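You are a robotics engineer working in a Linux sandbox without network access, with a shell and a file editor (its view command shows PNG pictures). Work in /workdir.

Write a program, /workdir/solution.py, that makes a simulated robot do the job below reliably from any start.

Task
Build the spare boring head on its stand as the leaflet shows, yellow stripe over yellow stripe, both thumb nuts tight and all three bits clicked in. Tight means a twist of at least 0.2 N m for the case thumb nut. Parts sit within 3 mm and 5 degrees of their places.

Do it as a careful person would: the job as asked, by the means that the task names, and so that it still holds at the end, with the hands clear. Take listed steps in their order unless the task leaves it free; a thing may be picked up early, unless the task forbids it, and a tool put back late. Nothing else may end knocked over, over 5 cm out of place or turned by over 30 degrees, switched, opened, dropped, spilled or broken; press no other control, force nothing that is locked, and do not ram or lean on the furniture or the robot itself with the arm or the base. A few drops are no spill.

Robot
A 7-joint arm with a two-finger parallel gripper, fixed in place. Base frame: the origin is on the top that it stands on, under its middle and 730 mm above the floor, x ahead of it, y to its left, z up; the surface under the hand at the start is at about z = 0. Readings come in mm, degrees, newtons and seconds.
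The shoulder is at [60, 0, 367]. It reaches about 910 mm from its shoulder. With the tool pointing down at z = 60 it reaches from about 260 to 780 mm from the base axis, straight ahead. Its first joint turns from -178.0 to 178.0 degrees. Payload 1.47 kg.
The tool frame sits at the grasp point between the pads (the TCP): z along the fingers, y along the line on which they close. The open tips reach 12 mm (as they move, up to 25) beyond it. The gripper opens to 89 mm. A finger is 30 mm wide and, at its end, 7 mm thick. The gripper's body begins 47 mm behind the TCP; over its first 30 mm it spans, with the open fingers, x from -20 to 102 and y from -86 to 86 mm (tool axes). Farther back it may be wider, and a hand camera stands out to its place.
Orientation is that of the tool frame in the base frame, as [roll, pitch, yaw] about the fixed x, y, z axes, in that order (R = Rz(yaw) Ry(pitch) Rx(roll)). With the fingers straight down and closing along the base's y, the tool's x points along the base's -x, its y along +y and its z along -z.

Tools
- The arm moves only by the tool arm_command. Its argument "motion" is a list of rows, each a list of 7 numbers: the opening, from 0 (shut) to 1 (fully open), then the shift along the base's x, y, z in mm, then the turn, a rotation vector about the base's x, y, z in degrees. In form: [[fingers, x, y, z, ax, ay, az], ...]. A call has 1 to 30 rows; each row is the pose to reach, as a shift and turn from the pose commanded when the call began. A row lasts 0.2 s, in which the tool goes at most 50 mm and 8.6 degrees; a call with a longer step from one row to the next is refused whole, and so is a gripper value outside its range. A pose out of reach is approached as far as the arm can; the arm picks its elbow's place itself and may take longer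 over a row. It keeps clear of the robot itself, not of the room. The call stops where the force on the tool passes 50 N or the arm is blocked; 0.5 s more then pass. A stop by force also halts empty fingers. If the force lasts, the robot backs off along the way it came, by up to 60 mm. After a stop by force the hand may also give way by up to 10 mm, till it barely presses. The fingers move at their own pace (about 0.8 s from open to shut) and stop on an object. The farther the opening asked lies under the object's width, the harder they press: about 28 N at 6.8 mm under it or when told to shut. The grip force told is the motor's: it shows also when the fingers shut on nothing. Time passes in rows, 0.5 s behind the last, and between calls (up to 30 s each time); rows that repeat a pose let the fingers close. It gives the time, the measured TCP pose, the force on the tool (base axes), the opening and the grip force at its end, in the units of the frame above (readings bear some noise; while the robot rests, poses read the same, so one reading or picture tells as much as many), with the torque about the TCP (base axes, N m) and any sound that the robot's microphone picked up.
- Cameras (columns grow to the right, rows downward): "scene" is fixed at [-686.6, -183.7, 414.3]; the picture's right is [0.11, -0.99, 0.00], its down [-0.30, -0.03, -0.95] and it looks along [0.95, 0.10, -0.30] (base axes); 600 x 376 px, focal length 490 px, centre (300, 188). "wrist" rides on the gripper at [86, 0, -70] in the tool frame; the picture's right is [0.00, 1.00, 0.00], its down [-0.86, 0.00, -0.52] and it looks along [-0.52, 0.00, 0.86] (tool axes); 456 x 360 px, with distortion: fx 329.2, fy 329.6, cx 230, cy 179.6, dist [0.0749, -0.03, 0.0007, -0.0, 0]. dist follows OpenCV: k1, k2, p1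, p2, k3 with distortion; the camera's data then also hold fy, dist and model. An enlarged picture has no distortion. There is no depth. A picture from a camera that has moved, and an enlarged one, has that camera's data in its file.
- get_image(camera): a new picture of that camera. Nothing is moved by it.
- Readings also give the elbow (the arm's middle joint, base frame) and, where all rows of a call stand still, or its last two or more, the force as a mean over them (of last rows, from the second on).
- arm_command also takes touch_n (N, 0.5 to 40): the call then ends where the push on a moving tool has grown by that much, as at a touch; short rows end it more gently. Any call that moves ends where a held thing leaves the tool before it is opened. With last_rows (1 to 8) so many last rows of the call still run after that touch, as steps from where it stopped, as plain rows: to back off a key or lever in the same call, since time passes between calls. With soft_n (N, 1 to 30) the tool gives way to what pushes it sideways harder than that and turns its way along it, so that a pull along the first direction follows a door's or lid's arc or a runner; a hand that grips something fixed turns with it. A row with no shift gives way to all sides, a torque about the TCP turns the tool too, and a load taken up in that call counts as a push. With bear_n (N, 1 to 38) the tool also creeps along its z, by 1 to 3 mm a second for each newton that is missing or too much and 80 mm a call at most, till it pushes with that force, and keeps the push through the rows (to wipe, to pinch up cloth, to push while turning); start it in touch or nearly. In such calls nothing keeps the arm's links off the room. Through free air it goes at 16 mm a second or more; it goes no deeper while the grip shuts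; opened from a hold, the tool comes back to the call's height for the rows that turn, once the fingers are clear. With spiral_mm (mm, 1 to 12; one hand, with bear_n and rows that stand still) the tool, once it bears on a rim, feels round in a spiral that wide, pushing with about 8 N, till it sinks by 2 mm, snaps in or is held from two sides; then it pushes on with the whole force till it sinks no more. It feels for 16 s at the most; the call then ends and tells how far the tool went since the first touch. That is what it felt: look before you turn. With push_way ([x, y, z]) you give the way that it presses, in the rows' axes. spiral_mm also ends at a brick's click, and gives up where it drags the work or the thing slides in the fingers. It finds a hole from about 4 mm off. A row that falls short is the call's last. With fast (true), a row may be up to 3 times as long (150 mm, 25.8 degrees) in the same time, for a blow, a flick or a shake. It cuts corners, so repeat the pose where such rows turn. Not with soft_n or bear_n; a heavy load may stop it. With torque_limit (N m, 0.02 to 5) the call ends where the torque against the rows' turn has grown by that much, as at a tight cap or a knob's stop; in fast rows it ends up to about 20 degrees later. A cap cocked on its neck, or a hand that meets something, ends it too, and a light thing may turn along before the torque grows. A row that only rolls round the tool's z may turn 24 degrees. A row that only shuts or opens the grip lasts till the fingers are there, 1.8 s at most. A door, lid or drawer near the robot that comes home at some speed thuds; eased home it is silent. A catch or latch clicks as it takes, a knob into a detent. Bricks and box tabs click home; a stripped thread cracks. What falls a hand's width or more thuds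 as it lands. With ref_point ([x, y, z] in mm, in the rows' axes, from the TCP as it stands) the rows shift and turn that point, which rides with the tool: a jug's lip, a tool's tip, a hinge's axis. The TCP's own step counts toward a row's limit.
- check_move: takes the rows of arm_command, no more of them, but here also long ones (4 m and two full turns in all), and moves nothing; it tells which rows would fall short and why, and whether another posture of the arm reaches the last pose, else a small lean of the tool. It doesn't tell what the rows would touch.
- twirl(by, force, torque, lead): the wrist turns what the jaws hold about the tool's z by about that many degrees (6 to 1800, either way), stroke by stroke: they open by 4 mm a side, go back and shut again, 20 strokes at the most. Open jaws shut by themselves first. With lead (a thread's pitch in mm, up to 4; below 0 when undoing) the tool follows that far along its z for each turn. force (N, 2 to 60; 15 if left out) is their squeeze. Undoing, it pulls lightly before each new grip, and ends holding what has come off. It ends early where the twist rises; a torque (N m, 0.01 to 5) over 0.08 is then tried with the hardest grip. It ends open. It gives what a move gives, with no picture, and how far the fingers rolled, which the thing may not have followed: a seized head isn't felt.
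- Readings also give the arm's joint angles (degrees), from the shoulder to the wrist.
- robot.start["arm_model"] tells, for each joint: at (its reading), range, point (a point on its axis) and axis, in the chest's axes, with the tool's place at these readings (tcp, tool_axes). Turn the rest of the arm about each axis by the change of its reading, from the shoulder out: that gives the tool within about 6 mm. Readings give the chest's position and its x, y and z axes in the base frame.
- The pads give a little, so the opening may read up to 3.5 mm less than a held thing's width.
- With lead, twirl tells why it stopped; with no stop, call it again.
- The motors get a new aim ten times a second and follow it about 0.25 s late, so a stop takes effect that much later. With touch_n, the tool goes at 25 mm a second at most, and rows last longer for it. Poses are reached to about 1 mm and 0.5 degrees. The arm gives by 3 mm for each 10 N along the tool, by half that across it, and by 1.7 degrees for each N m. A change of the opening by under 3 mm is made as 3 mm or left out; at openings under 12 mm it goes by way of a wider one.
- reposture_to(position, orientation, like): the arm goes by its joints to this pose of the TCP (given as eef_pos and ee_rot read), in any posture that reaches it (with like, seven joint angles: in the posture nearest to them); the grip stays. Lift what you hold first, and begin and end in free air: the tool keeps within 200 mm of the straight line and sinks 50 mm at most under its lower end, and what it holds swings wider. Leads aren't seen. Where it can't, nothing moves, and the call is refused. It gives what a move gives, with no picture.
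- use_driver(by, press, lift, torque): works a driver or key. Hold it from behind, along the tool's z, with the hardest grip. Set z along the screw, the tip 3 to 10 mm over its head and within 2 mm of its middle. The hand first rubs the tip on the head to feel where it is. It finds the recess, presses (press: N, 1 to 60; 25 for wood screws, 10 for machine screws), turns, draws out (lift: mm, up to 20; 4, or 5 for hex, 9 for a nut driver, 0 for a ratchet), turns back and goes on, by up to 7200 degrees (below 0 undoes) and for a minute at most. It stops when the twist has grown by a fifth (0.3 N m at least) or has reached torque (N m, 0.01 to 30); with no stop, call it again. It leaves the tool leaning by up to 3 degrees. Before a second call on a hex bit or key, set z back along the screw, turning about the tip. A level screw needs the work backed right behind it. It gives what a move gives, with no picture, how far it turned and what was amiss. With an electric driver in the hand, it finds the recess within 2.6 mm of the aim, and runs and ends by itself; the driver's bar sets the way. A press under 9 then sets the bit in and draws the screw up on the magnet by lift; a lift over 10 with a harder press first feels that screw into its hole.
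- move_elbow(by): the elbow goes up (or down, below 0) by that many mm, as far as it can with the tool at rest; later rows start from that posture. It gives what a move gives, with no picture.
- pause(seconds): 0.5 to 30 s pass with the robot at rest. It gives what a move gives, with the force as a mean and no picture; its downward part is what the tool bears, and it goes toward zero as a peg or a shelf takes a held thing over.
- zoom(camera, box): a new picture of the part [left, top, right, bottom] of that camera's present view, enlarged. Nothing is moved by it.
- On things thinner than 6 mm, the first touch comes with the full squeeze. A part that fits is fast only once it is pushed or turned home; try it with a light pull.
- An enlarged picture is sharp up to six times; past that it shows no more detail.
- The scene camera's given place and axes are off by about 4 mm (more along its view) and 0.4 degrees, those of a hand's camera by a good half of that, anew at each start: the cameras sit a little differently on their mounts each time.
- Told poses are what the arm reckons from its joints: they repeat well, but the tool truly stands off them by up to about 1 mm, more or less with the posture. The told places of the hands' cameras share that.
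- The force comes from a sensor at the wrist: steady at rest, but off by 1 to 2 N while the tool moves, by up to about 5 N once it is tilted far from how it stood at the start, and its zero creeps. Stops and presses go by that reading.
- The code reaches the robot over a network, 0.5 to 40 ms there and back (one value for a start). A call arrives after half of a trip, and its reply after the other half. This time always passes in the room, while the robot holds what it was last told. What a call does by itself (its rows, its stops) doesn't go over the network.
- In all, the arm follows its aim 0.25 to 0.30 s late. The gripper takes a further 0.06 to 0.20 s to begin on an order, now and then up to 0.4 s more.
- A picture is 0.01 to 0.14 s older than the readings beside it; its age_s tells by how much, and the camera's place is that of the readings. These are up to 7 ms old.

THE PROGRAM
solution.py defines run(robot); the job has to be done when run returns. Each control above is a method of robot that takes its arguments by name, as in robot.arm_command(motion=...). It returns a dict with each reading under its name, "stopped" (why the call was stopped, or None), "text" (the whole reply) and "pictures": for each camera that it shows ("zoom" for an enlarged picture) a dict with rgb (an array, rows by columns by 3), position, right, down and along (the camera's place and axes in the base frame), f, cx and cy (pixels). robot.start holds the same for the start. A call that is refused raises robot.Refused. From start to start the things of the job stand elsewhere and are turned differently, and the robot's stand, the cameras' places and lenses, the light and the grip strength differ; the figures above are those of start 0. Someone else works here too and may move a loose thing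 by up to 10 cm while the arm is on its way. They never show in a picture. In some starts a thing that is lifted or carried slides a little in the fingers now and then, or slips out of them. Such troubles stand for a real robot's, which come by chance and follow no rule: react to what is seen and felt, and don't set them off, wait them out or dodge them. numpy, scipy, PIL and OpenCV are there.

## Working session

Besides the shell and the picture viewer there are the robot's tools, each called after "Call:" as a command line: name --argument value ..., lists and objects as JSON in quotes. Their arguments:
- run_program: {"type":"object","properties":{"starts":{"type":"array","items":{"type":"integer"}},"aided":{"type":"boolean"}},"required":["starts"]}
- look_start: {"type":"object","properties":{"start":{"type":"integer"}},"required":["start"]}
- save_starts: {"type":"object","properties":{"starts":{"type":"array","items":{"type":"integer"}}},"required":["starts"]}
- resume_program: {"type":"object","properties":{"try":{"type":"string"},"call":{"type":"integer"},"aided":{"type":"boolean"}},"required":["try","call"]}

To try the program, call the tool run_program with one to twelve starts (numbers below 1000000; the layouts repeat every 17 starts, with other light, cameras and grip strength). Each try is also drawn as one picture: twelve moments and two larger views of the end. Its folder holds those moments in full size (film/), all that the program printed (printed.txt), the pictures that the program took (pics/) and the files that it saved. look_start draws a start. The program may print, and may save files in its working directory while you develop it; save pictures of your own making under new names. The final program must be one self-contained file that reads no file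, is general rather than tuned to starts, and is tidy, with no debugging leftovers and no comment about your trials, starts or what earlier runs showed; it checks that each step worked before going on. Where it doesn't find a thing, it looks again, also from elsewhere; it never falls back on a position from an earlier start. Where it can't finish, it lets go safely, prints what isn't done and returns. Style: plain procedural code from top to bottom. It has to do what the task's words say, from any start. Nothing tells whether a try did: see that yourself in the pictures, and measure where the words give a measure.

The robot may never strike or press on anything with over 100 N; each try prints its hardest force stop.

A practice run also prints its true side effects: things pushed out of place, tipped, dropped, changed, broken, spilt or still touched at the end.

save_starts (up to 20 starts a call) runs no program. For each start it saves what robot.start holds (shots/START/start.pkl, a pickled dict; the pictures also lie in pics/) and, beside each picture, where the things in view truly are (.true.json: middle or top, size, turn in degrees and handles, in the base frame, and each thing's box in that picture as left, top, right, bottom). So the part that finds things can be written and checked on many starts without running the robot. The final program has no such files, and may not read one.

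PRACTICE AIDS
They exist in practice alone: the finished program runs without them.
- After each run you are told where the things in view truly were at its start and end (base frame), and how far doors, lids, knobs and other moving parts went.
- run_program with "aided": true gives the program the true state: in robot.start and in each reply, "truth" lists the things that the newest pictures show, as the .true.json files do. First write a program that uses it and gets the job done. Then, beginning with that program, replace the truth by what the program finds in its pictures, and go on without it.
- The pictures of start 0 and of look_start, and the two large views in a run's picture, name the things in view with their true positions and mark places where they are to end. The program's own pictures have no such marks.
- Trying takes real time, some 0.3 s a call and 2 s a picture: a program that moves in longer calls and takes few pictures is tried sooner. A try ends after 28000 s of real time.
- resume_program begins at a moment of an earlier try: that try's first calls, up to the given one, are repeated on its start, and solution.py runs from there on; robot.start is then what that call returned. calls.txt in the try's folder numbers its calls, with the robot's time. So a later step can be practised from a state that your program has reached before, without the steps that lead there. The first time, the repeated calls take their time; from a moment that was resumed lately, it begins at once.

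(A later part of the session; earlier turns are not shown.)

```bash
cd /workdir && ls -la . src dev && wc -l src/*.py && cat src/a_head.py src/b_models.py
```

```text
.:
total 96
drwxr-xr-x  8 agent agent  4096 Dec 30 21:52 .
drwxr-xr-x 22 root  root   4096 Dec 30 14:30 ..
drwxr-xr-x  2 agent agent  4096 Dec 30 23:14 dev
-rw-r--r--  1 agent agent   687 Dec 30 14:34 mont.py
drwxr-xr-x  2 agent agent  4096 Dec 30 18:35 pics
drwxr-xr-x 44 agent agent  4096 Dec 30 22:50 runs
drwxr-xr-x 24 agent agent  4096 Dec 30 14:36 shots
-rw-r--r--  1 agent agent 57024 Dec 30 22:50 solution.py
drwxr-xr-x  2 agent agent  4096 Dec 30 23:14 src
drwxr-xr-x  3 agent agent  4096 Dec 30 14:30 start0

dev:
total 96
drwxr-xr-x 2 agent agent 4096 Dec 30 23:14 .
drwxr-xr-x 8 agent agent 4096 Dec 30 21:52 ..
-rw-r--r-- 1 agent agent 1912 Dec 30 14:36 base0.py
-rw-r--r-- 1 agent agent  192 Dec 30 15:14 build.py
-rw-r--r-- 1 agent agent  176 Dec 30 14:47 cal11.npy
-rw-r--r-- 1 agent agent 2048 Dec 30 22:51 data.py
-rw-r--r-- 1 agent agent 1095 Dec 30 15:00 lib.py
-rw-r--r-- 1 agent agent 1927 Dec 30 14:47 m1.py
-rw-r--r-- 1 agent agent 1280 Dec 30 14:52 m2.py
-rw-r--r-- 1 agent agent 1066 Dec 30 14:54 m3.py
-rw-r--r-- 1 agent agent 1479 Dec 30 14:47 meas.py
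-rw-r--r-- 1 agent agent  896 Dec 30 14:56 t1.py
-rw-r--r-- 1 agent agent  989 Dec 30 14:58 t2.py
-rw-r--r-- 1 agent agent  827 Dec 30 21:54 t3.py
-rw-r--r-- 1 agent agent  809 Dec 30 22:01 t4.py
-rw-r--r-- 1 agent agent  846 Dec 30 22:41 t5.py
-rw-r--r-- 1 agent agent   82 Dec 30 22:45 t6.py
-rw-r--r-- 1 agent agent  798 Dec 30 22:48 t7.py
-rw-r--r-- 1 agent agent  967 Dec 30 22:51 t8.py
-rw-r--r-- 1 agent agent  883 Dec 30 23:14 t9.py
-rw-r--r-- 1 agent agent 2313 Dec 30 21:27 x0.py
-rw-r--r-- 1 agent agent  930 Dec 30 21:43 x1.py
-rw-r--r-- 1 agent agent 1017 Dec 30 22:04 x2.py
-rw-r--r-- 1 agent agent  675 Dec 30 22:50 x3.py

src:
total 100
drwxr-xr-x 2 agent agent  4096 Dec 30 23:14 .
drwxr-xr-x 8 agent agent  4096 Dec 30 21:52 ..
-rw-r--r-- 1 agent agent  1745 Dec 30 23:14 a_head.py
-rw-r--r-- 1 agent agent 11244 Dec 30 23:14 b_models.py
-rw-r--r-- 1 agent agent  2574 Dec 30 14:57 c_arm.py
-rw-r--r-- 1 agent agent 12753 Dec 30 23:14 d_vision.py
-rw-r--r-- 1 agent agent  8958 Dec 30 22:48 e_room.py
-rw-r--r-- 1 agent agent  8973 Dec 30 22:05 f_motion.py
-rw-r--r-- 1 agent agent  7091 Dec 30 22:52 g_grasp.py
-rw-r--r-- 1 agent agent  4151 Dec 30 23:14 h_survey.py
-rw-r--r-- 1 agent agent  8668 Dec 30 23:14 i_parts.py
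-rw-r--r-- 1 agent agent  2147 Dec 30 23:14 k_run.py
   65 src/a_head.py
  217 src/b_models.py
   60 src/c_arm.py
  257 src/d_vision.py
  162 src/e_room.py
  214 src/f_motion.py
  141 src/g_grasp.py
   83 src/h_survey.py
  157 src/i_parts.py
   57 src/k_run.py
 1413 total
"""Builds the spare boring head on its stand, step by step as the leaflet shows.

Lengths are in mm, angles in degrees, forces in newtons, all in the base frame.
"""
import functools
import re

import cv2
import numpy as np
from scipy import ndimage, optimize
from scipy.spatial.transform import Rotation

UP = np.array([0.0, 0.0, 1.0])

# What is known about the robot and the room during one run.
W = {}


# ---------------------------------------------------------------- small geometry

def unit(v):
    v = np.asarray(v, float)
    return v / np.maximum(np.linalg.norm(v, axis=-1, keepdims=True), 1e-9)


def turn(vector):
    """Rotation matrix of a rotation vector in degrees."""
    return Rotation.from_rotvec(vector, degrees=True).as_matrix()


def turn_of(matrix):
    return Rotation.from_matrix(matrix).as_rotvec(degrees=True)


def about_z(angle):
    c, s, _ = heading(angle)
    return np.array([[c, -s, 0.0], [s, c, 0.0], [0.0, 0.0, 1.0]])


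def heading(angle):
    return np.array([np.cos(np.radians(angle)), np.sin(np.radians(angle)), 0.0])


def bearing_of(v):
    return np.degrees(np.arctan2(v[..., 1], v[..., 0]))


def wrap(angle):
    return (angle + 180.0) % 360.0 - 180.0


def angle_between(a, b):
    return np.degrees(np.arccos(np.clip(np.sum(unit(a) * unit(b), axis=-1), -1.0, 1.0)))


def frame_along(axis):
    """A rotation whose z is the given axis."""
    z = unit(axis)
    y = unit(np.cross(z, [1.0, 0.0, 0.0] if abs(z[2]) > 0.9 else -UP))
    return np.column_stack([np.cross(y, z), y, z])


def pointing_down(yaw, tilt=0.0):
    """Tool axes with the fingers down and the camera towards yaw; tilt leans the fingers towards it."""
    return about_z(yaw) @ turn([180.0, 0.0, 0.0]) @ turn([0.0, tilt, 0.0])


# ---------------------------------------------------------------- the things of the job
# A turned part is given from its lower end up: "outside" and "bore" are (height, radius) outlines,
# "rims" the circles that show in a picture, "paint" its coloured stretch (colour, from, to, radius),
# "rests" the tilts at which it lies on a top.

def spindle_shape(journal, colour):
    gear, top = journal + 11.0, journal + 45.0
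    return dict(outside=[(0, 2.6), (1.4, 4), (journal, 4), (journal, 12.6), (gear, 12.6), (gear, 7.5), (top - 1, 7.5),
                         (top, 6.5)],
                bore=[(0, 0), (top - 18, 0), (top - 18, 5.1), (top, 5.1)],
                rims=[(1.4, 4), (gear, 7.5), (top - 1, 7.5), (top - 0.4, 5.1)], teeth=[(journal, 12.2), (gear, 12.2)],
                paint=(colour, journal, gear, 10.0), sunk={"spindle holder": 28.0 - journal}, rests=[0.0, 97.5, 90.0 - np.degrees(np.arctan(8 / journal))],
                count=1 if colour == "black" else 2)


SHAPES = {
    "pin": dict(outside=[(0, 2.5), (1.5, 4), (26.5, 4), (28, 2.5)], bore=[(0, 0), (28, 0)],
                rims=[(0, 2.5), (1.5, 4), (26.5, 4), (28, 2.5)], paint=("steel", 2, 26, 2.0), rests=[0.0, 90.0],
                count=2),
    "bush": dict(outside=[(0, 5.6), (0.8, 6.4), (9, 6.4), (9, 9.5), (17.6, 9.5), (18, 9.1)],
                 bore=[(0, 4.2), (18, 4.2)],
                 rims=[(0.8, 6.4), (0.6, 4.2), (9, 9.5), (17.7, 9.5), (17.3, 4.2)], paint=("bronze", 9, 18, 7.5),
                 rests=[0.0, 180.0, 90.0, 71.0], count=3),
    "drive spindle": spindle_shape(23.0, "black"),
    "side spindle": spindle_shape(14.0, "cream"),
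    "bearing": dict(outside=[(0, 10), (0.5, 10.5), (11.5, 10.5), (12, 10)], bore=[(0, 7.7), (12, 7.7)],
                    rims=[(0.5, 10.5), (0.8, 7.7), (12, 10), (12, 8.65)], paint=("red", 12, 12, 9.3),
                    rests=[0.0, 180.0, 90.0], count=3),
    "nut": dict(outside=[(0, 8), (5, 8), (5, 12.9), (18, 12.9)], bore=[(0, 4.2), (18, 4.2)],
                rims=[(0.3, 8), (0.6, 4.2), (5, 12.8), (17.8, 12.8), (17.3, 4.2)], paint=("brass", 5, 18, 10.5),
                rests=[0.0, 180.0, 90.0], count=2),
    "drill": dict(outside=[(0, 4), (1, 5), (32, 5), (32, 3.5), (53, 3.5), (53, 4), (55, 4), (55, 1), (58, 0.1)],
                  bore=[(0, 0), (58, 0)], rims=[(1, 5), (20, 5), (32, 5), (53, 4), (55, 4)],
                  paint=("orange", 21, 50, 3.5), sunk={"bit holder": 5.0}, rests=[0.0, 90.0], count=2),
    "cup bit": dict(outside=[(0, 4), (1, 5), (45, 5), (45, 17.5), (54, 17.5), (54, 2), (58, 0.1)],
                    bore=[(0, 0), (58, 0)], rims=[(1, 5), (22, 5), (45, 17.5), (54, 17.5)], paint=("black", 24, 54, 4.5), sunk={"bit holder": 5.0},
                    rests=[74.5, 165.0], whole=0.85, count=1),
}
for shape in SHAPES.values():
    shape["outside"], shape["bore"] = np.array(shape["outside"], float), np.array(shape["bore"], float)
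    shape["length"] = shape["outside"][-1, 0]
    shape["lies"] = min(shape["rests"], key=lambda tilt: abs(tilt - 92))

# The stand's frame: origin on the bench under its middle, x along its block, y towards the yellow stripe.
BLOCK_TOP, CASE_TOP, STUD_TOP = 56.0, 96.0, 111.0
BORES = [(0.0, -3.0), (24.0, 3.0), (-24.0, 3.0)]
DOWELS = [(50.0, -12.0), (-50.0, 12.0)]
STUDS = [(68.0, 0.0), (-68.0, 0.0)]

# Flat-topped things: length, width, height of the top, and holes in it (x, y, radius).
SLABS = {
    "stand": (160.0, 48.0, BLOCK_TOP, [(x, y, 6.55) for x, y in BORES] + [(x, y, 4.1) for x, y in DOWELS]),
    "case": (160.0, 48.0, 40.0, [(x, y, 8.0) for x, y in BORES] + [(x, y, 4.5) for x, y in STUDS]),
    "spindle holder": (225.0, 100.0, 28.0, []),
    "bit holder": (160.0, 50.0, 22.0, []),
}
LEAFLET_WIDTH, LEAFLET_LENGTH, LEAFLET_LEAN = 420.0, 297.0, 27.0
BENCH = (1012.0, 820.0)


def thing(kind, pos, rot):
    return dict(kind=kind, pos=np.array(pos, float), rot=np.array(rot, float))


def along(part, height):
    return part["pos"] + height * part["rot"][:, 2]


def middle(item):
    if item["kind"] in SHAPES:
        return along(item, SHAPES[item["kind"]]["length"] / 2)
    return along(item, SLABS[item["kind"]][2] if item["kind"] in SLABS else 0.0)


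def at(item, x, y, z):
    return item["pos"] + item["rot"] @ np.array([x, y, z], float)


def resting(kind, tilt, yaw, spot):
    """A part that rests with its middle over a spot, its axis tilted towards yaw."""
    shape = SHAPES[kind]
    rot = about_z(yaw) @ turn([0.0, tilt, 0.0])
    heights, radii = shape["outside"].T
    lowest = np.min(heights * np.cos(np.radians(tilt)) - radii * np.sin(np.radians(tilt)))
    pos = np.asarray(spot, float) - rot[:, 2] * shape["length"] / 2
    pos[2] = spot[2] - lowest
    return thing(kind, pos, rot)


def ring(radius, height, count, x=0.0, y=0.0):
    """Points and tangents of a level circle."""
    a = np.linspace(0, 2 * np.pi, count, endpoint=False)
    c, s = np.cos(a), np.sin(a)
    return np.c_[x + radius * c, y + radius * s, np.full(count, height)], np.c_[-s, c, 0 * a]


def stretch(a, b, count):
    """Points and tangents of a straight edge."""
    a, b = np.array(a, float), np.array(b, float)
    return a + (np.arange(count)[:, None] + 0.5) / count * (b - a), np.tile(unit(b - a), (count, 1))


def flanks(radius, low, high, eye, spacing, x=0.0, y=0.0):
    """The two outlines of an upright cylinder as seen from eye."""
    away = np.hypot(eye[0] - x, eye[1] - y)
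    if away <= radius:
        return []
    count = max(2, int((high - low) / spacing))
    sides = np.arctan2(eye[1] - y, eye[0] - x) + np.array([1, -1]) * np.arccos(radius / away)
    feet = np.c_[x + radius * np.cos(sides), y + radius * np.sin(sides)]
    return [stretch([*foot, low], [*foot, high], count) for foot in feet]


def unhidden(shape, points, eye):
    """Which points of a turned part its own body does not hide from eye."""
    depths = np.r_[np.arange(0.7, 8, 0.9), np.arange(8, 50, 2.5)]
    rays = points[:, None] + unit(eye - points)[:, None] * depths[:, None]
    h, r = rays[..., 2], np.hypot(rays[..., 0], rays[..., 1])
    inside = (h > 0.15) & (h < shape["length"] - 0.15)
    inside &= r < np.interp(h, *shape["outside"].T) - 0.25
    inside &= r > np.interp(h, *shape["bore"].T) + 0.25 * (np.interp(h, *shape["bore"].T) > 0)
    return ~inside.any(axis=1)


def edges_of(item, eye, spacing=1.0, coarse=False):
    """Points and tangents, in the base frame, of the edges that a thing shows to a camera at eye."""
    eye = item["rot"].T @ (eye - item["pos"])
    if item["kind"] in SHAPES:
        shape = SHAPES[item["kind"]]
        rims = shape["rims"] + (shape.get("teeth", []) if coarse else [])
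        lines = [ring(r, h, max(8, int(6.3 * r / spacing))) for h, r in rims]
        for (low, r), (high, r_above) in zip(shape["outside"][:-1], shape["outside"][1:]):
            if r == r_above and high - low > 3 and (r not in (3.5, 12.6) or coarse and r == 12.6):
                lines += flanks(r, low + 0.5, high - 0.5, eye, spacing)
    elif item["kind"] in SLABS:
        length, width, top, holes = SLABS[item["kind"]]
        x, y = length / 2, width / 2
        lines = [ring(r, top, int(6.3 * r / spacing), hx, hy) for hx, hy, r in holes]
        for s in (-1, 1):
            lines += [stretch([6 - x, s * y, top], [x - 6, s * y, top], int(length / spacing / 3)),
                      stretch([s * x, 6 - y, top], [s * x, y - 6, top], int(width / spacing / 3))]
        if item["kind"] == "stand":
            for sx, sy in STUDS:
                lines += flanks(4.0, BLOCK_TOP + 2, BLOCK_TOP + 30, eye, 2 * spacing, sx, sy)
    else:
        x, lean = LEAFLET_WIDTH / 2, np.radians(LEAFLET_LEAN)
        y, z = -LEAFLET_LENGTH * np.sin(lean), LEAFLET_LENGTH * np.cos(lean)
        lines = [stretch([-x, 0, 0], [x, 0, 0], 60)] + [stretch([s, 0, 0], [s, y / 2, z / 2], 20) for s in (-x, x)]
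    points, tangents = (np.vstack(part) for part in zip(*lines))
    if item["kind"] in SHAPES:
        shown = unhidden(shape, points, eye)
        points, tangents = points[shown], tangents[shown]
    return item["pos"] + points @ item["rot"].T, tangents @ item["rot"].T


# ---------------------------------------------------------------- solids, for keeping clear of things

def box(centre, rot, half):
    return dict(centre=np.array(centre, float), rot=rot, half=np.array(half, float), round=False)


def rod(centre, rot, radius, half_length):
    return dict(centre=np.array(centre, float), rot=rot, half=np.array([radius, radius, half_length]), round=True)


def solids_of(item):
    kind, rot = item["kind"], item["rot"]
    if kind in SHAPES:
        outside = SHAPES[kind]["outside"]
        return [rod(along(item, (low + high) / 2), rot, r, (high - low) / 2 + (r < 8) * 1.2 + 0.3)
                for (low, r), (high, r_above) in zip(outside[:-1], outside[1:]) if r == r_above and high - low > 1]
    if kind == "stand":
        solids = [box(at(item, 0, 0, 5), rot, [100, 60, 5]), rod(at(item, 0, 0, 22), rot, 43, 13),
                  box(at(item, 0, 0, 45), rot, [80, 24, 11])]
        solids += [rod(at(item, x, y, 12), rot, 7, 2.5) for x in (-87, 87) for y in (-47, 47)]
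        return solids + [rod(at(item, x, y, (BLOCK_TOP + STUD_TOP) / 2), rot, 4, (STUD_TOP - BLOCK_TOP) / 2)
                         for x, y in STUDS]
    if kind in SLABS:
        length, width, top, _ = SLABS[kind]
        return [box(at(item, 0, 0, top / 2), rot, [length / 2, width / 2, top / 2])]
    board = rot @ turn([LEAFLET_LEAN, 0, 0])
    return [box(item["pos"] + board @ [0, -3, LEAFLET_LENGTH / 2], board, [LEAFLET_WIDTH / 2 + 2, 6, LEAFLET_LENGTH / 2]),
            box(at(item, 0, -135, 65), rot, [LEAFLET_WIDTH / 2, 60, 65])]


BENCH_TOP = box([0, 0, -500], np.eye(3), [3000, 3000, 500])
ROBOT_PLATE = box([5, 35, 85], np.eye(3), [136, 176, 16])
ROBOT_BODY = [ROBOT_PLATE, rod([0, 0, 35], np.eye(3), 115, 35), rod([60, 0, 265], np.eye(3), 70, 165),
              rod([-95, 165, 300], np.eye(3), 45, 200), rod([-95, 165, 900], np.eye(3), 22, 400)]


def gap_to(solid, points):
    """Distance from points to a solid, below zero inside it."""
    local = (points - solid["centre"]) @ solid["rot"]
    if solid["round"]:
        out = np.stack([np.hypot(local[..., 0], local[..., 1]), np.abs(local[..., 2])], -1) - solid["half"][1:]
    else:
        out = np.abs(local) - solid["half"]
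    return np.sqrt((np.maximum(out, 0) ** 2).sum(-1)) + np.minimum(out.max(-1), 0)


def hidden_by(solids, points, eye):
    """Which points lie in or behind one of the solids, as seen from eye."""
    hidden = np.zeros(points.shape[:-1], bool)
    for solid in solids:
        start = (eye - solid["centre"]) @ solid["rot"]
        way = (points - eye) @ solid["rot"] + 1e-9
        a, b = (-solid["half"] - start) / way, (solid["half"] - start) / way
        enter, leave = np.minimum(a, b).max(-1), np.maximum(a, b).min(-1)
        hit = (enter < leave) & (enter < 0.995) & (leave > 0)
        if solid["round"]:
            nearest = np.clip(-(way[..., :2] @ start[:2]) / np.sum(way[..., :2] ** 2, axis=-1), enter, np.minimum(leave, 0.995))
            hit &= np.linalg.norm(start[:2] + nearest[..., None] * way[..., :2], axis=-1) < solid["half"][0]
        hidden |= hit
    return hidden
```

```bash
cd /workdir && cat src/c_arm.py src/f_motion.py
```

```text
# ---------------------------------------------------------------- the arm's model

COLUMN = np.array([60.0, 0.0, 0.0])


def learn_arm(start):
    model = start["arm_model"]
    chest = np.array(start["chest position"])
    W["zero"] = np.array(model["at"])
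    W["limits"] = np.array(model["range"])
    W["axes"] = unit(model["axis"])
    W["pivots"] = np.array(model["point"]) + chest
    W["tcp"] = np.array(model["tcp"]) + chest
    W["tool"] = Rotation.from_matrix(np.array(model["tool_axes"]).T).as_matrix()


def forward(q):
    """TCP, tool axes, joint pivots and joint axes for rows of joint angles."""
    q = np.atleast_2d(q)
    rot, shift = np.tile(np.eye(3), (len(q), 1, 1)), np.zeros((len(q), 3))
    pivots, axes = [], []
    for j in range(7):
        pivot = shift + rot @ W["pivots"][j]
        pivots.append(pivot)
        axes.append(rot @ W["axes"][j])
        rot = rot @ turn((q[:, j] - W["zero"][j])[:, None] * W["axes"][j])
        shift = pivot - rot @ W["pivots"][j]
    return shift + rot @ W["tcp"], rot @ W["tool"], np.stack(pivots, 1), np.stack(axes, 1)


def inverse(p, rot, near=None):
    """Elbow-up joint angles for rows of poses, and which of them are comfortably in reach."""
    p, rot = np.atleast_2d(p), np.reshape(rot, (-1, 3, 3))
    if near is None:
        azimuth = bearing_of(p - 247.0 * rot[:, :, 2] - COLUMN)
        q = np.tile([0.0, 10.0, 0.0, 125.0, 0.0, 45.0, 0.0], (len(p), 1))
        q[:, 0] = azimuth
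        q[:, 6] = wrap(azimuth - bearing_of(np.cross(rot[:, :, 1], -UP)))
    else:
        q = np.array(np.broadcast_to(near, (len(p), 7)), float)
    free = [0, 1, 3, 4, 5, 6]
    busy = np.arange(len(p))
    for _ in range(25):
        tcp, tool, pivots, axes = forward(q[busy])
        miss = np.hstack([(p[busy] - tcp) / 300.0, np.radians(turn_of(rot[busy] @ tool.transpose(0, 2, 1)))])
        jac = np.concatenate([np.cross(axes, tcp[:, None] - pivots) / 300.0, axes], axis=2)[:, free]
        step = np.linalg.solve(jac @ jac.transpose(0, 2, 1) + 1e-3 * np.eye(6), jac @ miss[:, :, None])[:, :, 0]
        step *= np.minimum(1.0, 0.5 / np.maximum(np.abs(step).max(axis=1, keepdims=True), 1e-9))
        q[busy[:, None], free] += np.degrees(step)
        busy = busy[np.linalg.norm(miss, axis=1) > 1e-3]
        if not len(busy):
            break
    if near is None:
        q[:, [0, 4, 6]] = wrap(q[:, [0, 4, 6]])
    good = np.all((q > W["limits"][:, 0] + 4.0) & (q < W["limits"][:, 1] - 4.0), axis=1)
    good &= (q[:, 3] > 36.0) & (np.abs(q[:, 5]) > 12.0)
    good[busy] = False
    return q, good


# ---------------------------------------------------------------- keeping the hand and the arm clear

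def finger_points(width):
    """Points all over the two fingers, as (x, y, z, radius) in the tool frame."""
    points = []
    for back in (0, 4, 8, 13, 19, 26, 34, 43):
        inner, outer = width / 2, width / 2 + 7.0 + 0.45 * back
        outline = [(x, y) for x in np.linspace(-15, 15, 9) for y in (inner, outer)]
        outline += [(x, y) for x in (-15, 15) for y in np.linspace(inner, outer, 4 + back // 15)[1:-1]]
        points += [(x, side * y, fingertip(width) - back, 0.0) for x, y in outline for side in (-1, 1)]
    return np.array(points)


def hand_balls(width, fingers=False):
    """Balls that cover the hand behind the fingers, or with them, and leave a little room."""
    tip, half = fingertip(width), width / 2
    pairs = [(0, half + 20, tip - 58, 25), (0, max(half + 26, 40), -58, 23), (0, 13, -67, 23), (0, 17, -112, 44),
             (0, 12, -150, 46), (-40, 10, -115, 24), (92, 6, -84, 30), (62, 0, -115, 24)]
    if fingers:
        pairs += [(x, half + 4 + 0.22 * back, tip - back, 9 + 0.2 * back) for x in (-8, 8) for back in (7, 20, 36)]
    return np.array([(x, side * y, z, r) for x, y, z, r in pairs for side in (-1, 1)], float)


def held_balls():
    held = W["held"]
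    if held is None:
        return np.zeros((0, 4))
    if held["kind"] == "case":
        return np.array([[*at(held, x, y, z), 17] for x in range(-68, 69, 17) for y in (-12, 12) for z in (12, 28)])
    return np.array([[*along(held, h), r + 1] for h, r in SHAPES[held["kind"]]["outside"]])


def obstacles(*without):
    things = [item for item in W["things"] if not any(item is other for other in without)]
    return [solid for item in things for solid in solids_of(item)] + W["walls"] + ROBOT_BODY + [BENCH_TOP]


def least_gap(centres, radii, solids, enough):
    """For each row of balls, the smallest gap to any of the solids, up to enough."""
    gaps = np.full(len(centres), float(enough))
    hubs = centres.mean(axis=1)
    reach = (np.linalg.norm(centres - hubs[:, None], axis=-1) + radii).max(axis=1)
    for solid in solids:
        rows = gap_to(solid, hubs) - reach < gaps
        if rows.any():
            gaps[rows] = np.minimum(gaps[rows], (gap_to(solid, centres[rows]) - radii).min(axis=1))
    return gaps


def tool_gap(p, rot, balls, solids, enough=30.0):
    return least_gap(p[:, None] + balls[:, :3] @ rot.transpose(0, 2, 1), balls[:, 3], solids, enough)


def arm_gap(q, solids, enough=30.0):
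    tcp, tool, pivots, _ = forward(q)
    elbow, wrist = pivots[:, 3], pivots[:, 5]
    centres = [elbow + share * (wrist - elbow) for share in (0.0, 0.25, 0.5, 0.75, 1.0)]
    centres += [tcp - back * tool[:, :, 2] for back in (245.0, 195.0)]
    return least_gap(np.stack(centres, 1), np.array([85, 95, 85, 70, 68, 58, 50.0]), solids, enough)


def body_gap(q, solids, width=None):
    """The smallest gap that the arm, the hand and what it holds leave at each row of joint angles."""
    tcp, tool, _, _ = forward(q)
    balls = np.vstack([hand_balls(width or W["now"]["grip_width"], True), held_balls()])
    return np.minimum(tool_gap(tcp, tool, balls, solids), arm_gap(q, solids))


# ---------------------------------------------------------------- moving

def note(reply):
    W["now"] = reply
    W["heard"] += " ".join(line for line in reply["text"].splitlines() if line.startswith("heard"))
    return reply


def measured_pose():
    return np.array(W["now"]["eef_pos"]), Rotation.from_euler("xyz", W["now"]["ee_rot"], degrees=True).as_matrix()


def joints():
    return np.array(W["now"]["joint angles"])


def felt():
    """The force on the tool beyond what it bore in free air."""
    mean = re.search(r"mean force: \[(.*?)\]", W["now"]["text"])
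    return np.array(mean.group(1).split(",") if mean else W["now"]["ft_force"], float) - W["free force"]


def tare():
    W["free force"] = W["free force"] + felt()


def opening_of(width):
    """The gripper's value for a width; for None, the one that leaves the fingers as they are."""
    if width is not None:
        W["shut"] = width == 0
    elif W["shut"]:
        width = 0.0
    return float(np.clip((W["now"]["grip_width"] if width is None else width) / W["full width"], 0.0, 1.0))


def command(rows, **options):
    return note(W["robot"].arm_command(motion=np.asarray(rows, float).tolist(), **options))


def move(p=None, rot=None, width=None, pace=35.0, rest=1, **options):
    """A short straight move. Tells whether it ran to its end."""
    start, start_rot = W["aim"]
    p, rot = start if p is None else p, start_rot if rot is None else rot
    step = np.r_[p - start, turn_of(rot @ start_rot.T)]
    count = int(np.clip(np.ceil(max(np.linalg.norm(step[:3]) / pace, np.linalg.norm(step[3:]) / 7.0)), 1, 30 - rest))
    shares = np.minimum(np.arange(1, count + rest + 1) / count, 1.0)
    reply = command(np.c_[np.full(len(shares), opening_of(width)), shares[:, None] * step], **options)
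    if reply["stopped"] and "as much as was asked" in reply["text"]:
        way = unit(step[:3])
        W["aim"] = start + way * (way @ (measured_pose()[0] - start)), measured_pose()[1]
    else:
        W["aim"] = measured_pose() if reply["stopped"] else (p, rot)
    return not reply["stopped"]


def shift(step, **options):
    return move(W["aim"][0] + step, **options)


def move_exactly(p, rot, pace=35.0):
    """A move in free air that is corrected until the readings agree with it."""
    if not move(p, rot, pace=pace, rest=2):
        return False
    for _ in range(3):
        now, now_rot = measured_pose()
        if np.linalg.norm((p - now) * [1, 1, 0.5]) < 0.35 and np.linalg.norm(turn_of(rot @ now_rot.T)) < 0.5:
            break
        move(W["aim"][0] + 0.8 * (p - now), turn(0.8 * turn_of(rot @ now_rot.T)) @ W["aim"][1])
    return True


def set_fingers(width):
    move(width=width, rest=1)


def relax():
    """Gives way until the tool bears no load."""
    for _ in range(6):
        if np.linalg.norm(felt()) < 1.6:
            break
        shift(felt() * 0.33 + 0.15 * felt()[2] * outward(), rest=2)
    W["aim"] = measured_pose()


def outward():
    """The way in which the tool creeps when it presses down."""
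    return unit((W["aim"][0] - COLUMN) * [1, 1, 0])


def swing(q, pose=None, splits=2):
    """Goes by the joints to a posture. Tells whether it got there."""
    p, rot = pose or [part[0] for part in forward(q)[:2]]
    try:
        reply = note(W["robot"].reposture_to(position=p.tolist(), like=q.tolist(),
                                             orientation=Rotation.from_matrix(rot).as_euler("xyz", degrees=True).tolist()))
    except W["robot"].Refused:
        return splits > 0 and swing((joints() + q) / 2, None, splits - 1) and swing(q, pose, splits - 1)
    W["aim"] = measured_pose() if reply["stopped"] else (p, rot)
    return not reply["stopped"]


def tucked(azimuth, radius, roll):
    """The posture with the hand high up and close to the column."""
    return np.r_[azimuth, inverse(COLUMN + [radius, 0.0, 450.0], pointing_down(0.0))[0][0, 1:6], roll]


def ways_out(q):
    """Ways, as lists of postures, from a posture up into free air."""
    p, rot = (part[0] for part in forward(q)[:2])
    lift = max(245.0 - p[2], 50.0)
    inward = unit((COLUMN - p) * [1, 1, 0])
    steps = np.array([0.6 * lift * UP, lift * UP, lift * -rot[:, 2] + 60 * inward, (lift + 110) * UP])
    raised, good = inverse(p + steps, [rot] * len(steps), q)
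    ways = [[]] + [[posture] for posture in raised[good]]
    return ways + [way + [high] for high in (tucked(q[0], 240, q[6]), tucked(q[0], 330, q[6])) for way in ways]


def route_to(goal, solids):
    """The shortest of the ways to a posture that keeps clear of everything, or None."""
    here = joints()
    routes = [np.array([here] + out + back[::-1] + [goal]) for out in ways_out(here) for back in ways_out(goal)]
    end_gaps, ends = body_gap(np.array([here, goal]), solids), forward(np.array([here, goal]))[0]
    known = {}
    for route in sorted(routes, key=lambda r: (np.abs(np.diff(r, axis=0)).max(axis=1) + 25).sum()):
        for a, b in zip(route[:-1], route[1:]):
            key = a.tobytes() + b.tobytes()
            if key not in known:
                q = np.linspace(a, b, int(np.abs(b - a).max() / 2.5) + 6)
                away = np.linalg.norm(forward(q)[0][:, None] - ends, axis=-1)
                known[key] = np.all(body_gap(q, solids) >= np.minimum((end_gaps - 3 + 0.12 * away).min(axis=1), 22.0))
            if not known[key]:
                break
        else:
            return route[1:]
    return None


def travel(p, rot):
    """Takes the hand through free air to a pose. Tells whether it got there."""
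    goal, good = inverse(p, rot)
    route = route_to(goal[0], obstacles()) if good[0] else None
    if route is None:
        return False
    return all(swing(q) for q in route[:-1]) and swing(route[-1], (p, rot))
```

```bash
cd /workdir && cat src/d_vision.py
```

```text
# ---------------------------------------------------------------- pictures

LENS_PLACE = np.array([85.6, 0.0, -70.6])
LENS_AXES = np.array([[0.0, 1.0, 0.0], [-0.856, 0.0, -0.517], [-0.517, 0.0, 0.856]])


def fingertip(width):
    """How far the fingertips reach beyond the TCP at an opening."""
    return np.sqrt(55.0 ** 2 - (width / 2 - 9.0) ** 2) - 30.0


def camera_of(view):
    """Place and axes (right, down, along) of a view's camera, with the mount's error taken out."""
    error = W["mount error"]
    if view.get("error") is not error:
        view["error"], view["camera"] = error, (view["place"] + error[:3] @ view["axes"], turn(error[3:]) @ view["axes"])
    return view["camera"]


def project(view, points):
    place, axes = camera_of(view)
    local = (points - place) @ axes.T
    return local[..., :2] / np.maximum(local[..., 2:], 1.0) * view["f"] + view["centre"]


def on_level(view, pixels, height):
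    """The points at a height that these pixels show."""
    place, axes = camera_of(view)
    rays = np.concatenate([(pixels - view["centre"]) / view["f"], np.ones_like(pixels[..., :1])], -1) @ axes
    return place + rays * ((height - place[2]) / np.minimum(rays[..., 2], -0.02))[..., None]


def sample(image, pixels, smooth=True):
    if not pixels.size:
        return np.zeros(pixels.shape[:-1] + image.shape[2:], image.dtype)
    grid = np.asarray(pixels, np.float32).reshape(-1, pixels.shape[-2], 2)
    values = cv2.remap(image, grid, None, cv2.INTER_LINEAR if smooth else cv2.INTER_NEAREST)
    return values.reshape(pixels.shape[:-1] + image.shape[2:])


def shows(view, points):
    """Which points lie in a view's picture and not behind a finger."""
    return sample(view["open"], project(view, np.atleast_2d(points)), False) > 0


def make_view(rgb, picture, f, centre, width):
    axes = Rotation.from_matrix([picture["right"], picture["down"], picture["along"]]).as_matrix()
    view = dict(rgb=rgb, place=np.array(picture["position"], float), axes=axes, f=f, centre=np.array(centre) - 0.5)
    free = np.zeros(rgb.shape[:2], np.uint8)
    free[2:-2, 2:-2] = 1
    tip, half = fingertip(width), width / 2
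    for side in (-1, 1):
        corners = [(x, side * y, z) for x in (-16, 16)
                   for y, z in ((half + 1.2, tip + 1), (half + 9, tip + 1), (half + 1.2, tip - 66), (half + 40, tip - 66))]
        local = (np.array(corners) - LENS_PLACE - W["mount error"][:3] @ LENS_AXES) @ LENS_AXES.T
        pixels = local[:, :2] / local[:, 2:] * f + view["centre"]
        cv2.fillConvexPoly(free, cv2.convexHull(pixels.round().astype(np.int32)), 0)
    view["open"] = free
    return view


def join_tiles(pictures, width):
    """One sharp view out of enlarged pictures of the same moment."""
    f, centre, size = 658.0, np.array([448.0, 350.0]), (890, 704)
    grid = np.stack(np.meshgrid(np.arange(size[0]), np.arange(size[1])), -1) + 0.5 - centre
    total, weight = np.zeros((size[1], size[0], 3), np.float32), np.zeros((size[1], size[0]), np.float32)
    for tile in pictures:
        pixels = (grid * tile["f"] / f + [tile["cx"] - 0.5, tile["cy"] - 0.5]).astype(np.float32)
        margin = np.minimum(pixels, np.array(tile["rgb"].shape[1::-1]) - 1 - pixels).min(-1).clip(0, 30)
        total += margin[..., None] * cv2.remap(tile["rgb"], pixels, None, cv2.INTER_CUBIC)
        weight += margin
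    view = make_view((total / np.maximum(weight, 1e-6)[..., None]).round().astype(np.uint8), pictures[0], f, centre, width)
    view["open"] &= cv2.erode((weight > 0).astype(np.uint8), np.ones((5, 5)))
    return view


def wide_view():
    boxes = [[x, y, x + 238, y + 188] for x in (0, 218) for y in (0, 172)]
    tiles = [W["robot"].zoom(camera="wrist", box=part)["pictures"]["zoom"] for part in boxes]
    return join_tiles(tiles, W["now"]["grip_width"])


def close_view(point, radius):
    """An enlarged view of all that lies within radius of a point."""
    p, rot = measured_pose()
    local = LENS_AXES @ (rot.T @ (point - p) - LENS_PLACE)
    centre = local[:2] / max(local[2], 1.0) * 335.0 + [230.0, 180.0]
    half = np.clip(335.0 * radius / max(local[2], 1.0), 30.0, 170.0) * np.array([456.0 / 360.0, 1.0])
    centre = np.clip(centre, half, [456.0, 360.0] - half)
    tile = W["robot"].zoom(camera="wrist", box=np.r_[centre - half, centre + half].round().tolist())["pictures"]["zoom"]
    return make_view(tile["rgb"], tile, tile["f"], [tile["cx"], tile["cy"]], W["now"]["grip_width"])


def coarser(view, point):
    """The view with pixels about 0.6 mm wide at a point, unless they are wider already."""
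    scale = pixel_size(view, point) / 0.6
    if scale > 0.6:
        return view
    if "coarse" not in view:
        rgb, free = (cv2.resize(view[key], None, fx=scale, fy=scale, interpolation=cv2.INTER_AREA) for key in ("rgb", "open"))
        view["coarse"] = dict(rgb=rgb, open=free, place=view["place"], axes=view["axes"], f=view["f"] * scale,
                              centre=(view["centre"] + 0.5) * scale - 0.5)
    return view["coarse"]


def tints(rgb):
    """Brightness, redness and yellowness on a log scale, the last two against the bench's colour."""
    r, g, b = np.moveaxis(np.log(np.asarray(rgb, np.float32) + 6.0), -1, 0)
    return (r + g + b) / 3, r - g - W["bench tint"][0], g - b - W["bench tint"][1]


# ---------------------------------------------------------------- fitting models to edges

def softened(view):
    if "soft" not in view:
        view["soft"] = cv2.GaussianBlur(view["rgb"].astype(np.float32), (0, 0), 0.8)
    return view["soft"]


def find_edges(view, points, tangents, reach):
    """Looks across each model edge for the picture's edge: how far off it is (px), how strong, and the normals."""
    pixels = project(view, points)
    way = unit(project(view, points + 0.1 * tangents) - pixels)
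    normals = way[:, ::-1] * [-1, 1]
    steps = np.arange(-np.ceil(2 * reach) - 3, np.ceil(2 * reach) + 4) * 0.5
    across = pixels[:, None] + steps[:, None] * normals[:, None]
    profile = sum(sample(softened(view), across + shift * way[:, None]) for shift in (-1.0, 0.0, 1.0)) / 3
    slope = np.linalg.norm(profile[:, 2:] - profile[:, :-2], axis=-1) / (np.linalg.norm(profile[:, 1:-1], axis=-1) + 60)
    peaks = (slope[:, 1:-1] >= slope[:, :-2]) & (slope[:, 1:-1] > slope[:, 2:])
    merit = peaks * slope[:, 1:-1] / (slope[:, 1:-1] + 0.03) * np.exp(-0.7 * (steps[2:-2] / reach) ** 2)
    rows, best = np.arange(len(points)), merit.argmax(axis=1) + 1
    before, peak, after = (slope[rows, best + k] for k in (-1, 0, 1))
    offset = steps[best + 1] + 0.25 * (after - before) / np.maximum(2 * peak - before - after, 1e-9)
    strength = np.where(merit.max(axis=1) > 0, peak ** 2 / (peak ** 2 + 0.015 ** 2), 0.0)
    return np.clip(offset, -2 * reach, 2 * reach), strength, normals


def visible_edges(item, view, spacing, coarse=False):
    eye = camera_of(view)[0]
    points, tangents = edges_of(item, eye, spacing, coarse)
    keep = shows(view, points) & ~hidden_by(item.get("behind", []), points, eye)
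    return points[keep], tangents[keep]


def pixel_size(view, point):
    return np.linalg.norm(point - view["place"]) / view["f"]


def fit(item, views, slack, reach, basis=np.eye(3), mount_slack=None):
    """Moves a thing onto its edges in the views. slack: how far it may be off, as three shifts and three
    turns about the basis axes; reach: how far to look at first, in mm. With mount_slack the camera's
    mount is fitted too."""
    item = dict(item)
    slack = np.r_[slack, np.zeros(6) if mount_slack is None else mount_slack]
    gone = np.r_[np.zeros(6), W["mount error"]]
    free = slack > 0
    for share in (1.0, 1.0, 0.6, 0.35, 0.2, 0.1, 0.05):
        centre = middle(item)
        rows, misses, weights, scales = [], [], [], []
        for view in views:
            size = pixel_size(view, centre)
            points, tangents = visible_edges(item, view, max(0.7, 2 * size))
            if len(points) < 6:
                continue
            span = max(1.5, 0.3 / size, share * reach / size)
            offset, strength, normals = find_edges(view, points, tangents, span)
            place, axes = camera_of(view)
            local = (points - place) @ axes.T
            pull = np.c_[normals, -(normals * local[:, :2]).sum(1) / local[:, 2]] * view["f"] / local[:, 2:]
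            world = pull @ axes
            rows.append(np.hstack([world @ basis, np.radians(np.cross(points - centre, world)) @ basis,
                                   -pull, np.radians(np.cross(local, pull))]))
            misses.append(offset)
            weights.append(strength / (1.0 + (0.15 / size) ** 2))
            scales.append(np.full(len(points), span / 2.5))
        if not rows:
            break
        rows, misses, weights, scales = (np.concatenate(part) for part in (rows, misses, weights, scales))
        step = np.zeros(12)
        for _ in range(5):
            weight = 0.25 * weights / (1 + ((misses - rows @ step) / scales) ** 2) ** 1.5
            a, stiffness = rows[:, free], 1 / slack[free] ** 2
            step[free] = np.linalg.solve(a.T @ (a * weight[:, None]) + np.diag(stiffness),
                                         a.T @ (weight * misses) - stiffness * gone[free])
        spin = turn(basis @ step[3:6])
        item["pos"], item["rot"] = centre + basis @ step[:3] + spin @ (item["pos"] - centre), spin @ item["rot"]
        gone += step
        W["mount error"] = gone[6:].copy()
    item["match"] = match(item, views)
    return item


def match(item, views):
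    """The share of a thing's edges that the views show where they should be."""
    found = total = 0.0
    for view in views:
        size = pixel_size(view, middle(item))
        points, tangents = visible_edges(item, view, max(0.7, 2 * size))
        if len(points):
            span = max(1.3, 0.45 / size)
            offset, strength, _ = find_edges(view, points, tangents, span)
            found += np.sum(strength * np.exp(-(offset / span) ** 2))
            total += len(points)
    return found / max(total, 25.0)


def edge_maps(view):
    """How clearly each pixel shows an edge that runs in each of eight directions, in percent above the clutter."""
    if "edges" not in view:
        soft = softened(view)
        level = 8 * (np.linalg.norm(soft, axis=-1, keepdims=True) + 60)
        gx, gy = cv2.Sobel(soft, -1, 1, 0) / level, cv2.Sobel(soft, -1, 0, 1) / level
        xx, xy, yy = (gx * gx).sum(-1), (gx * gy).sum(-1), (gy * gy).sum(-1)
        maps = []
        for c, s, _ in (heading(22.5 * k).tolist() for k in range(8)):
            energy = np.maximum(3 * (xx * s * s - 2 * xy * c * s + yy * c * c) - 2 * (xx + yy), 0)
            clear = energy / (energy + 0.014 ** 2)
            maps.append((100 * (clear - 0.6 * cv2.blur(clear, (17, 17))) * view["open"]).astype(np.int8))
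        view["edges"] = np.array(maps)
    return view["edges"]


@functools.lru_cache(maxsize=None)
def level_grid(radius, step):
    line = np.arange(-(radius // step), radius // step + 1) * step
    return np.stack(np.meshgrid(line, line, [0.0]), -1).reshape(-1, 3)


@functools.lru_cache(maxsize=None)
def sketch(kind, slant):
    return edges_of(thing(kind, [0, 0, 0], np.eye(3)), turn([0.0, slant, 0.0]) @ [0.0, 0.0, 450.0], 1.5, True)


def search(item, views, radius):
    """Slides a thing over its top, up to radius each way, to where the views show most of its edges."""
    shifts = level_grid(radius, 1.5)
    centre, total, count = middle(item), np.zeros(len(shifts)), 0
    for view in (coarser(view, centre) for view in views):
        eye = camera_of(view)[0]
        if item["kind"] in SHAPES:
            local = unit((eye - item["pos"]) @ item["rot"])
            rot = item["rot"] @ about_z(bearing_of(local))
            points, tangents = sketch(item["kind"], 3 * round(np.degrees(np.arccos(local[2])) / 3))
            points, tangents = item["pos"] + points @ rot.T, tangents @ rot.T
        else:
            points, tangents = edges_of(item, eye, 1.5)
        pixels = project(view, points)
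        keep = (sample(view["open"], pixels, False) > 0) & ~hidden_by(item.get("behind", []), points, eye)
        ways = np.round(bearing_of(project(view, points + tangents) - pixels) / 22.5).astype(int) % 8
        maps, stride = edge_maps(view), [1, view["open"].shape[1]]
        moves = (project(view, centre + shifts) - project(view, centre)).round().astype(int) @ stride
        index = (ways * maps[0].size + pixels.round().astype(int) @ stride)[keep]
        total += maps.take(index[:, None] + moves, mode="clip").sum(axis=0)
        count += 0.8 * keep.sum() + 0.2 * len(keep)
    return dict(item, pos=item["pos"] + shifts[total.argmax()], match=total.max() / max(count, 1) / 100)
```

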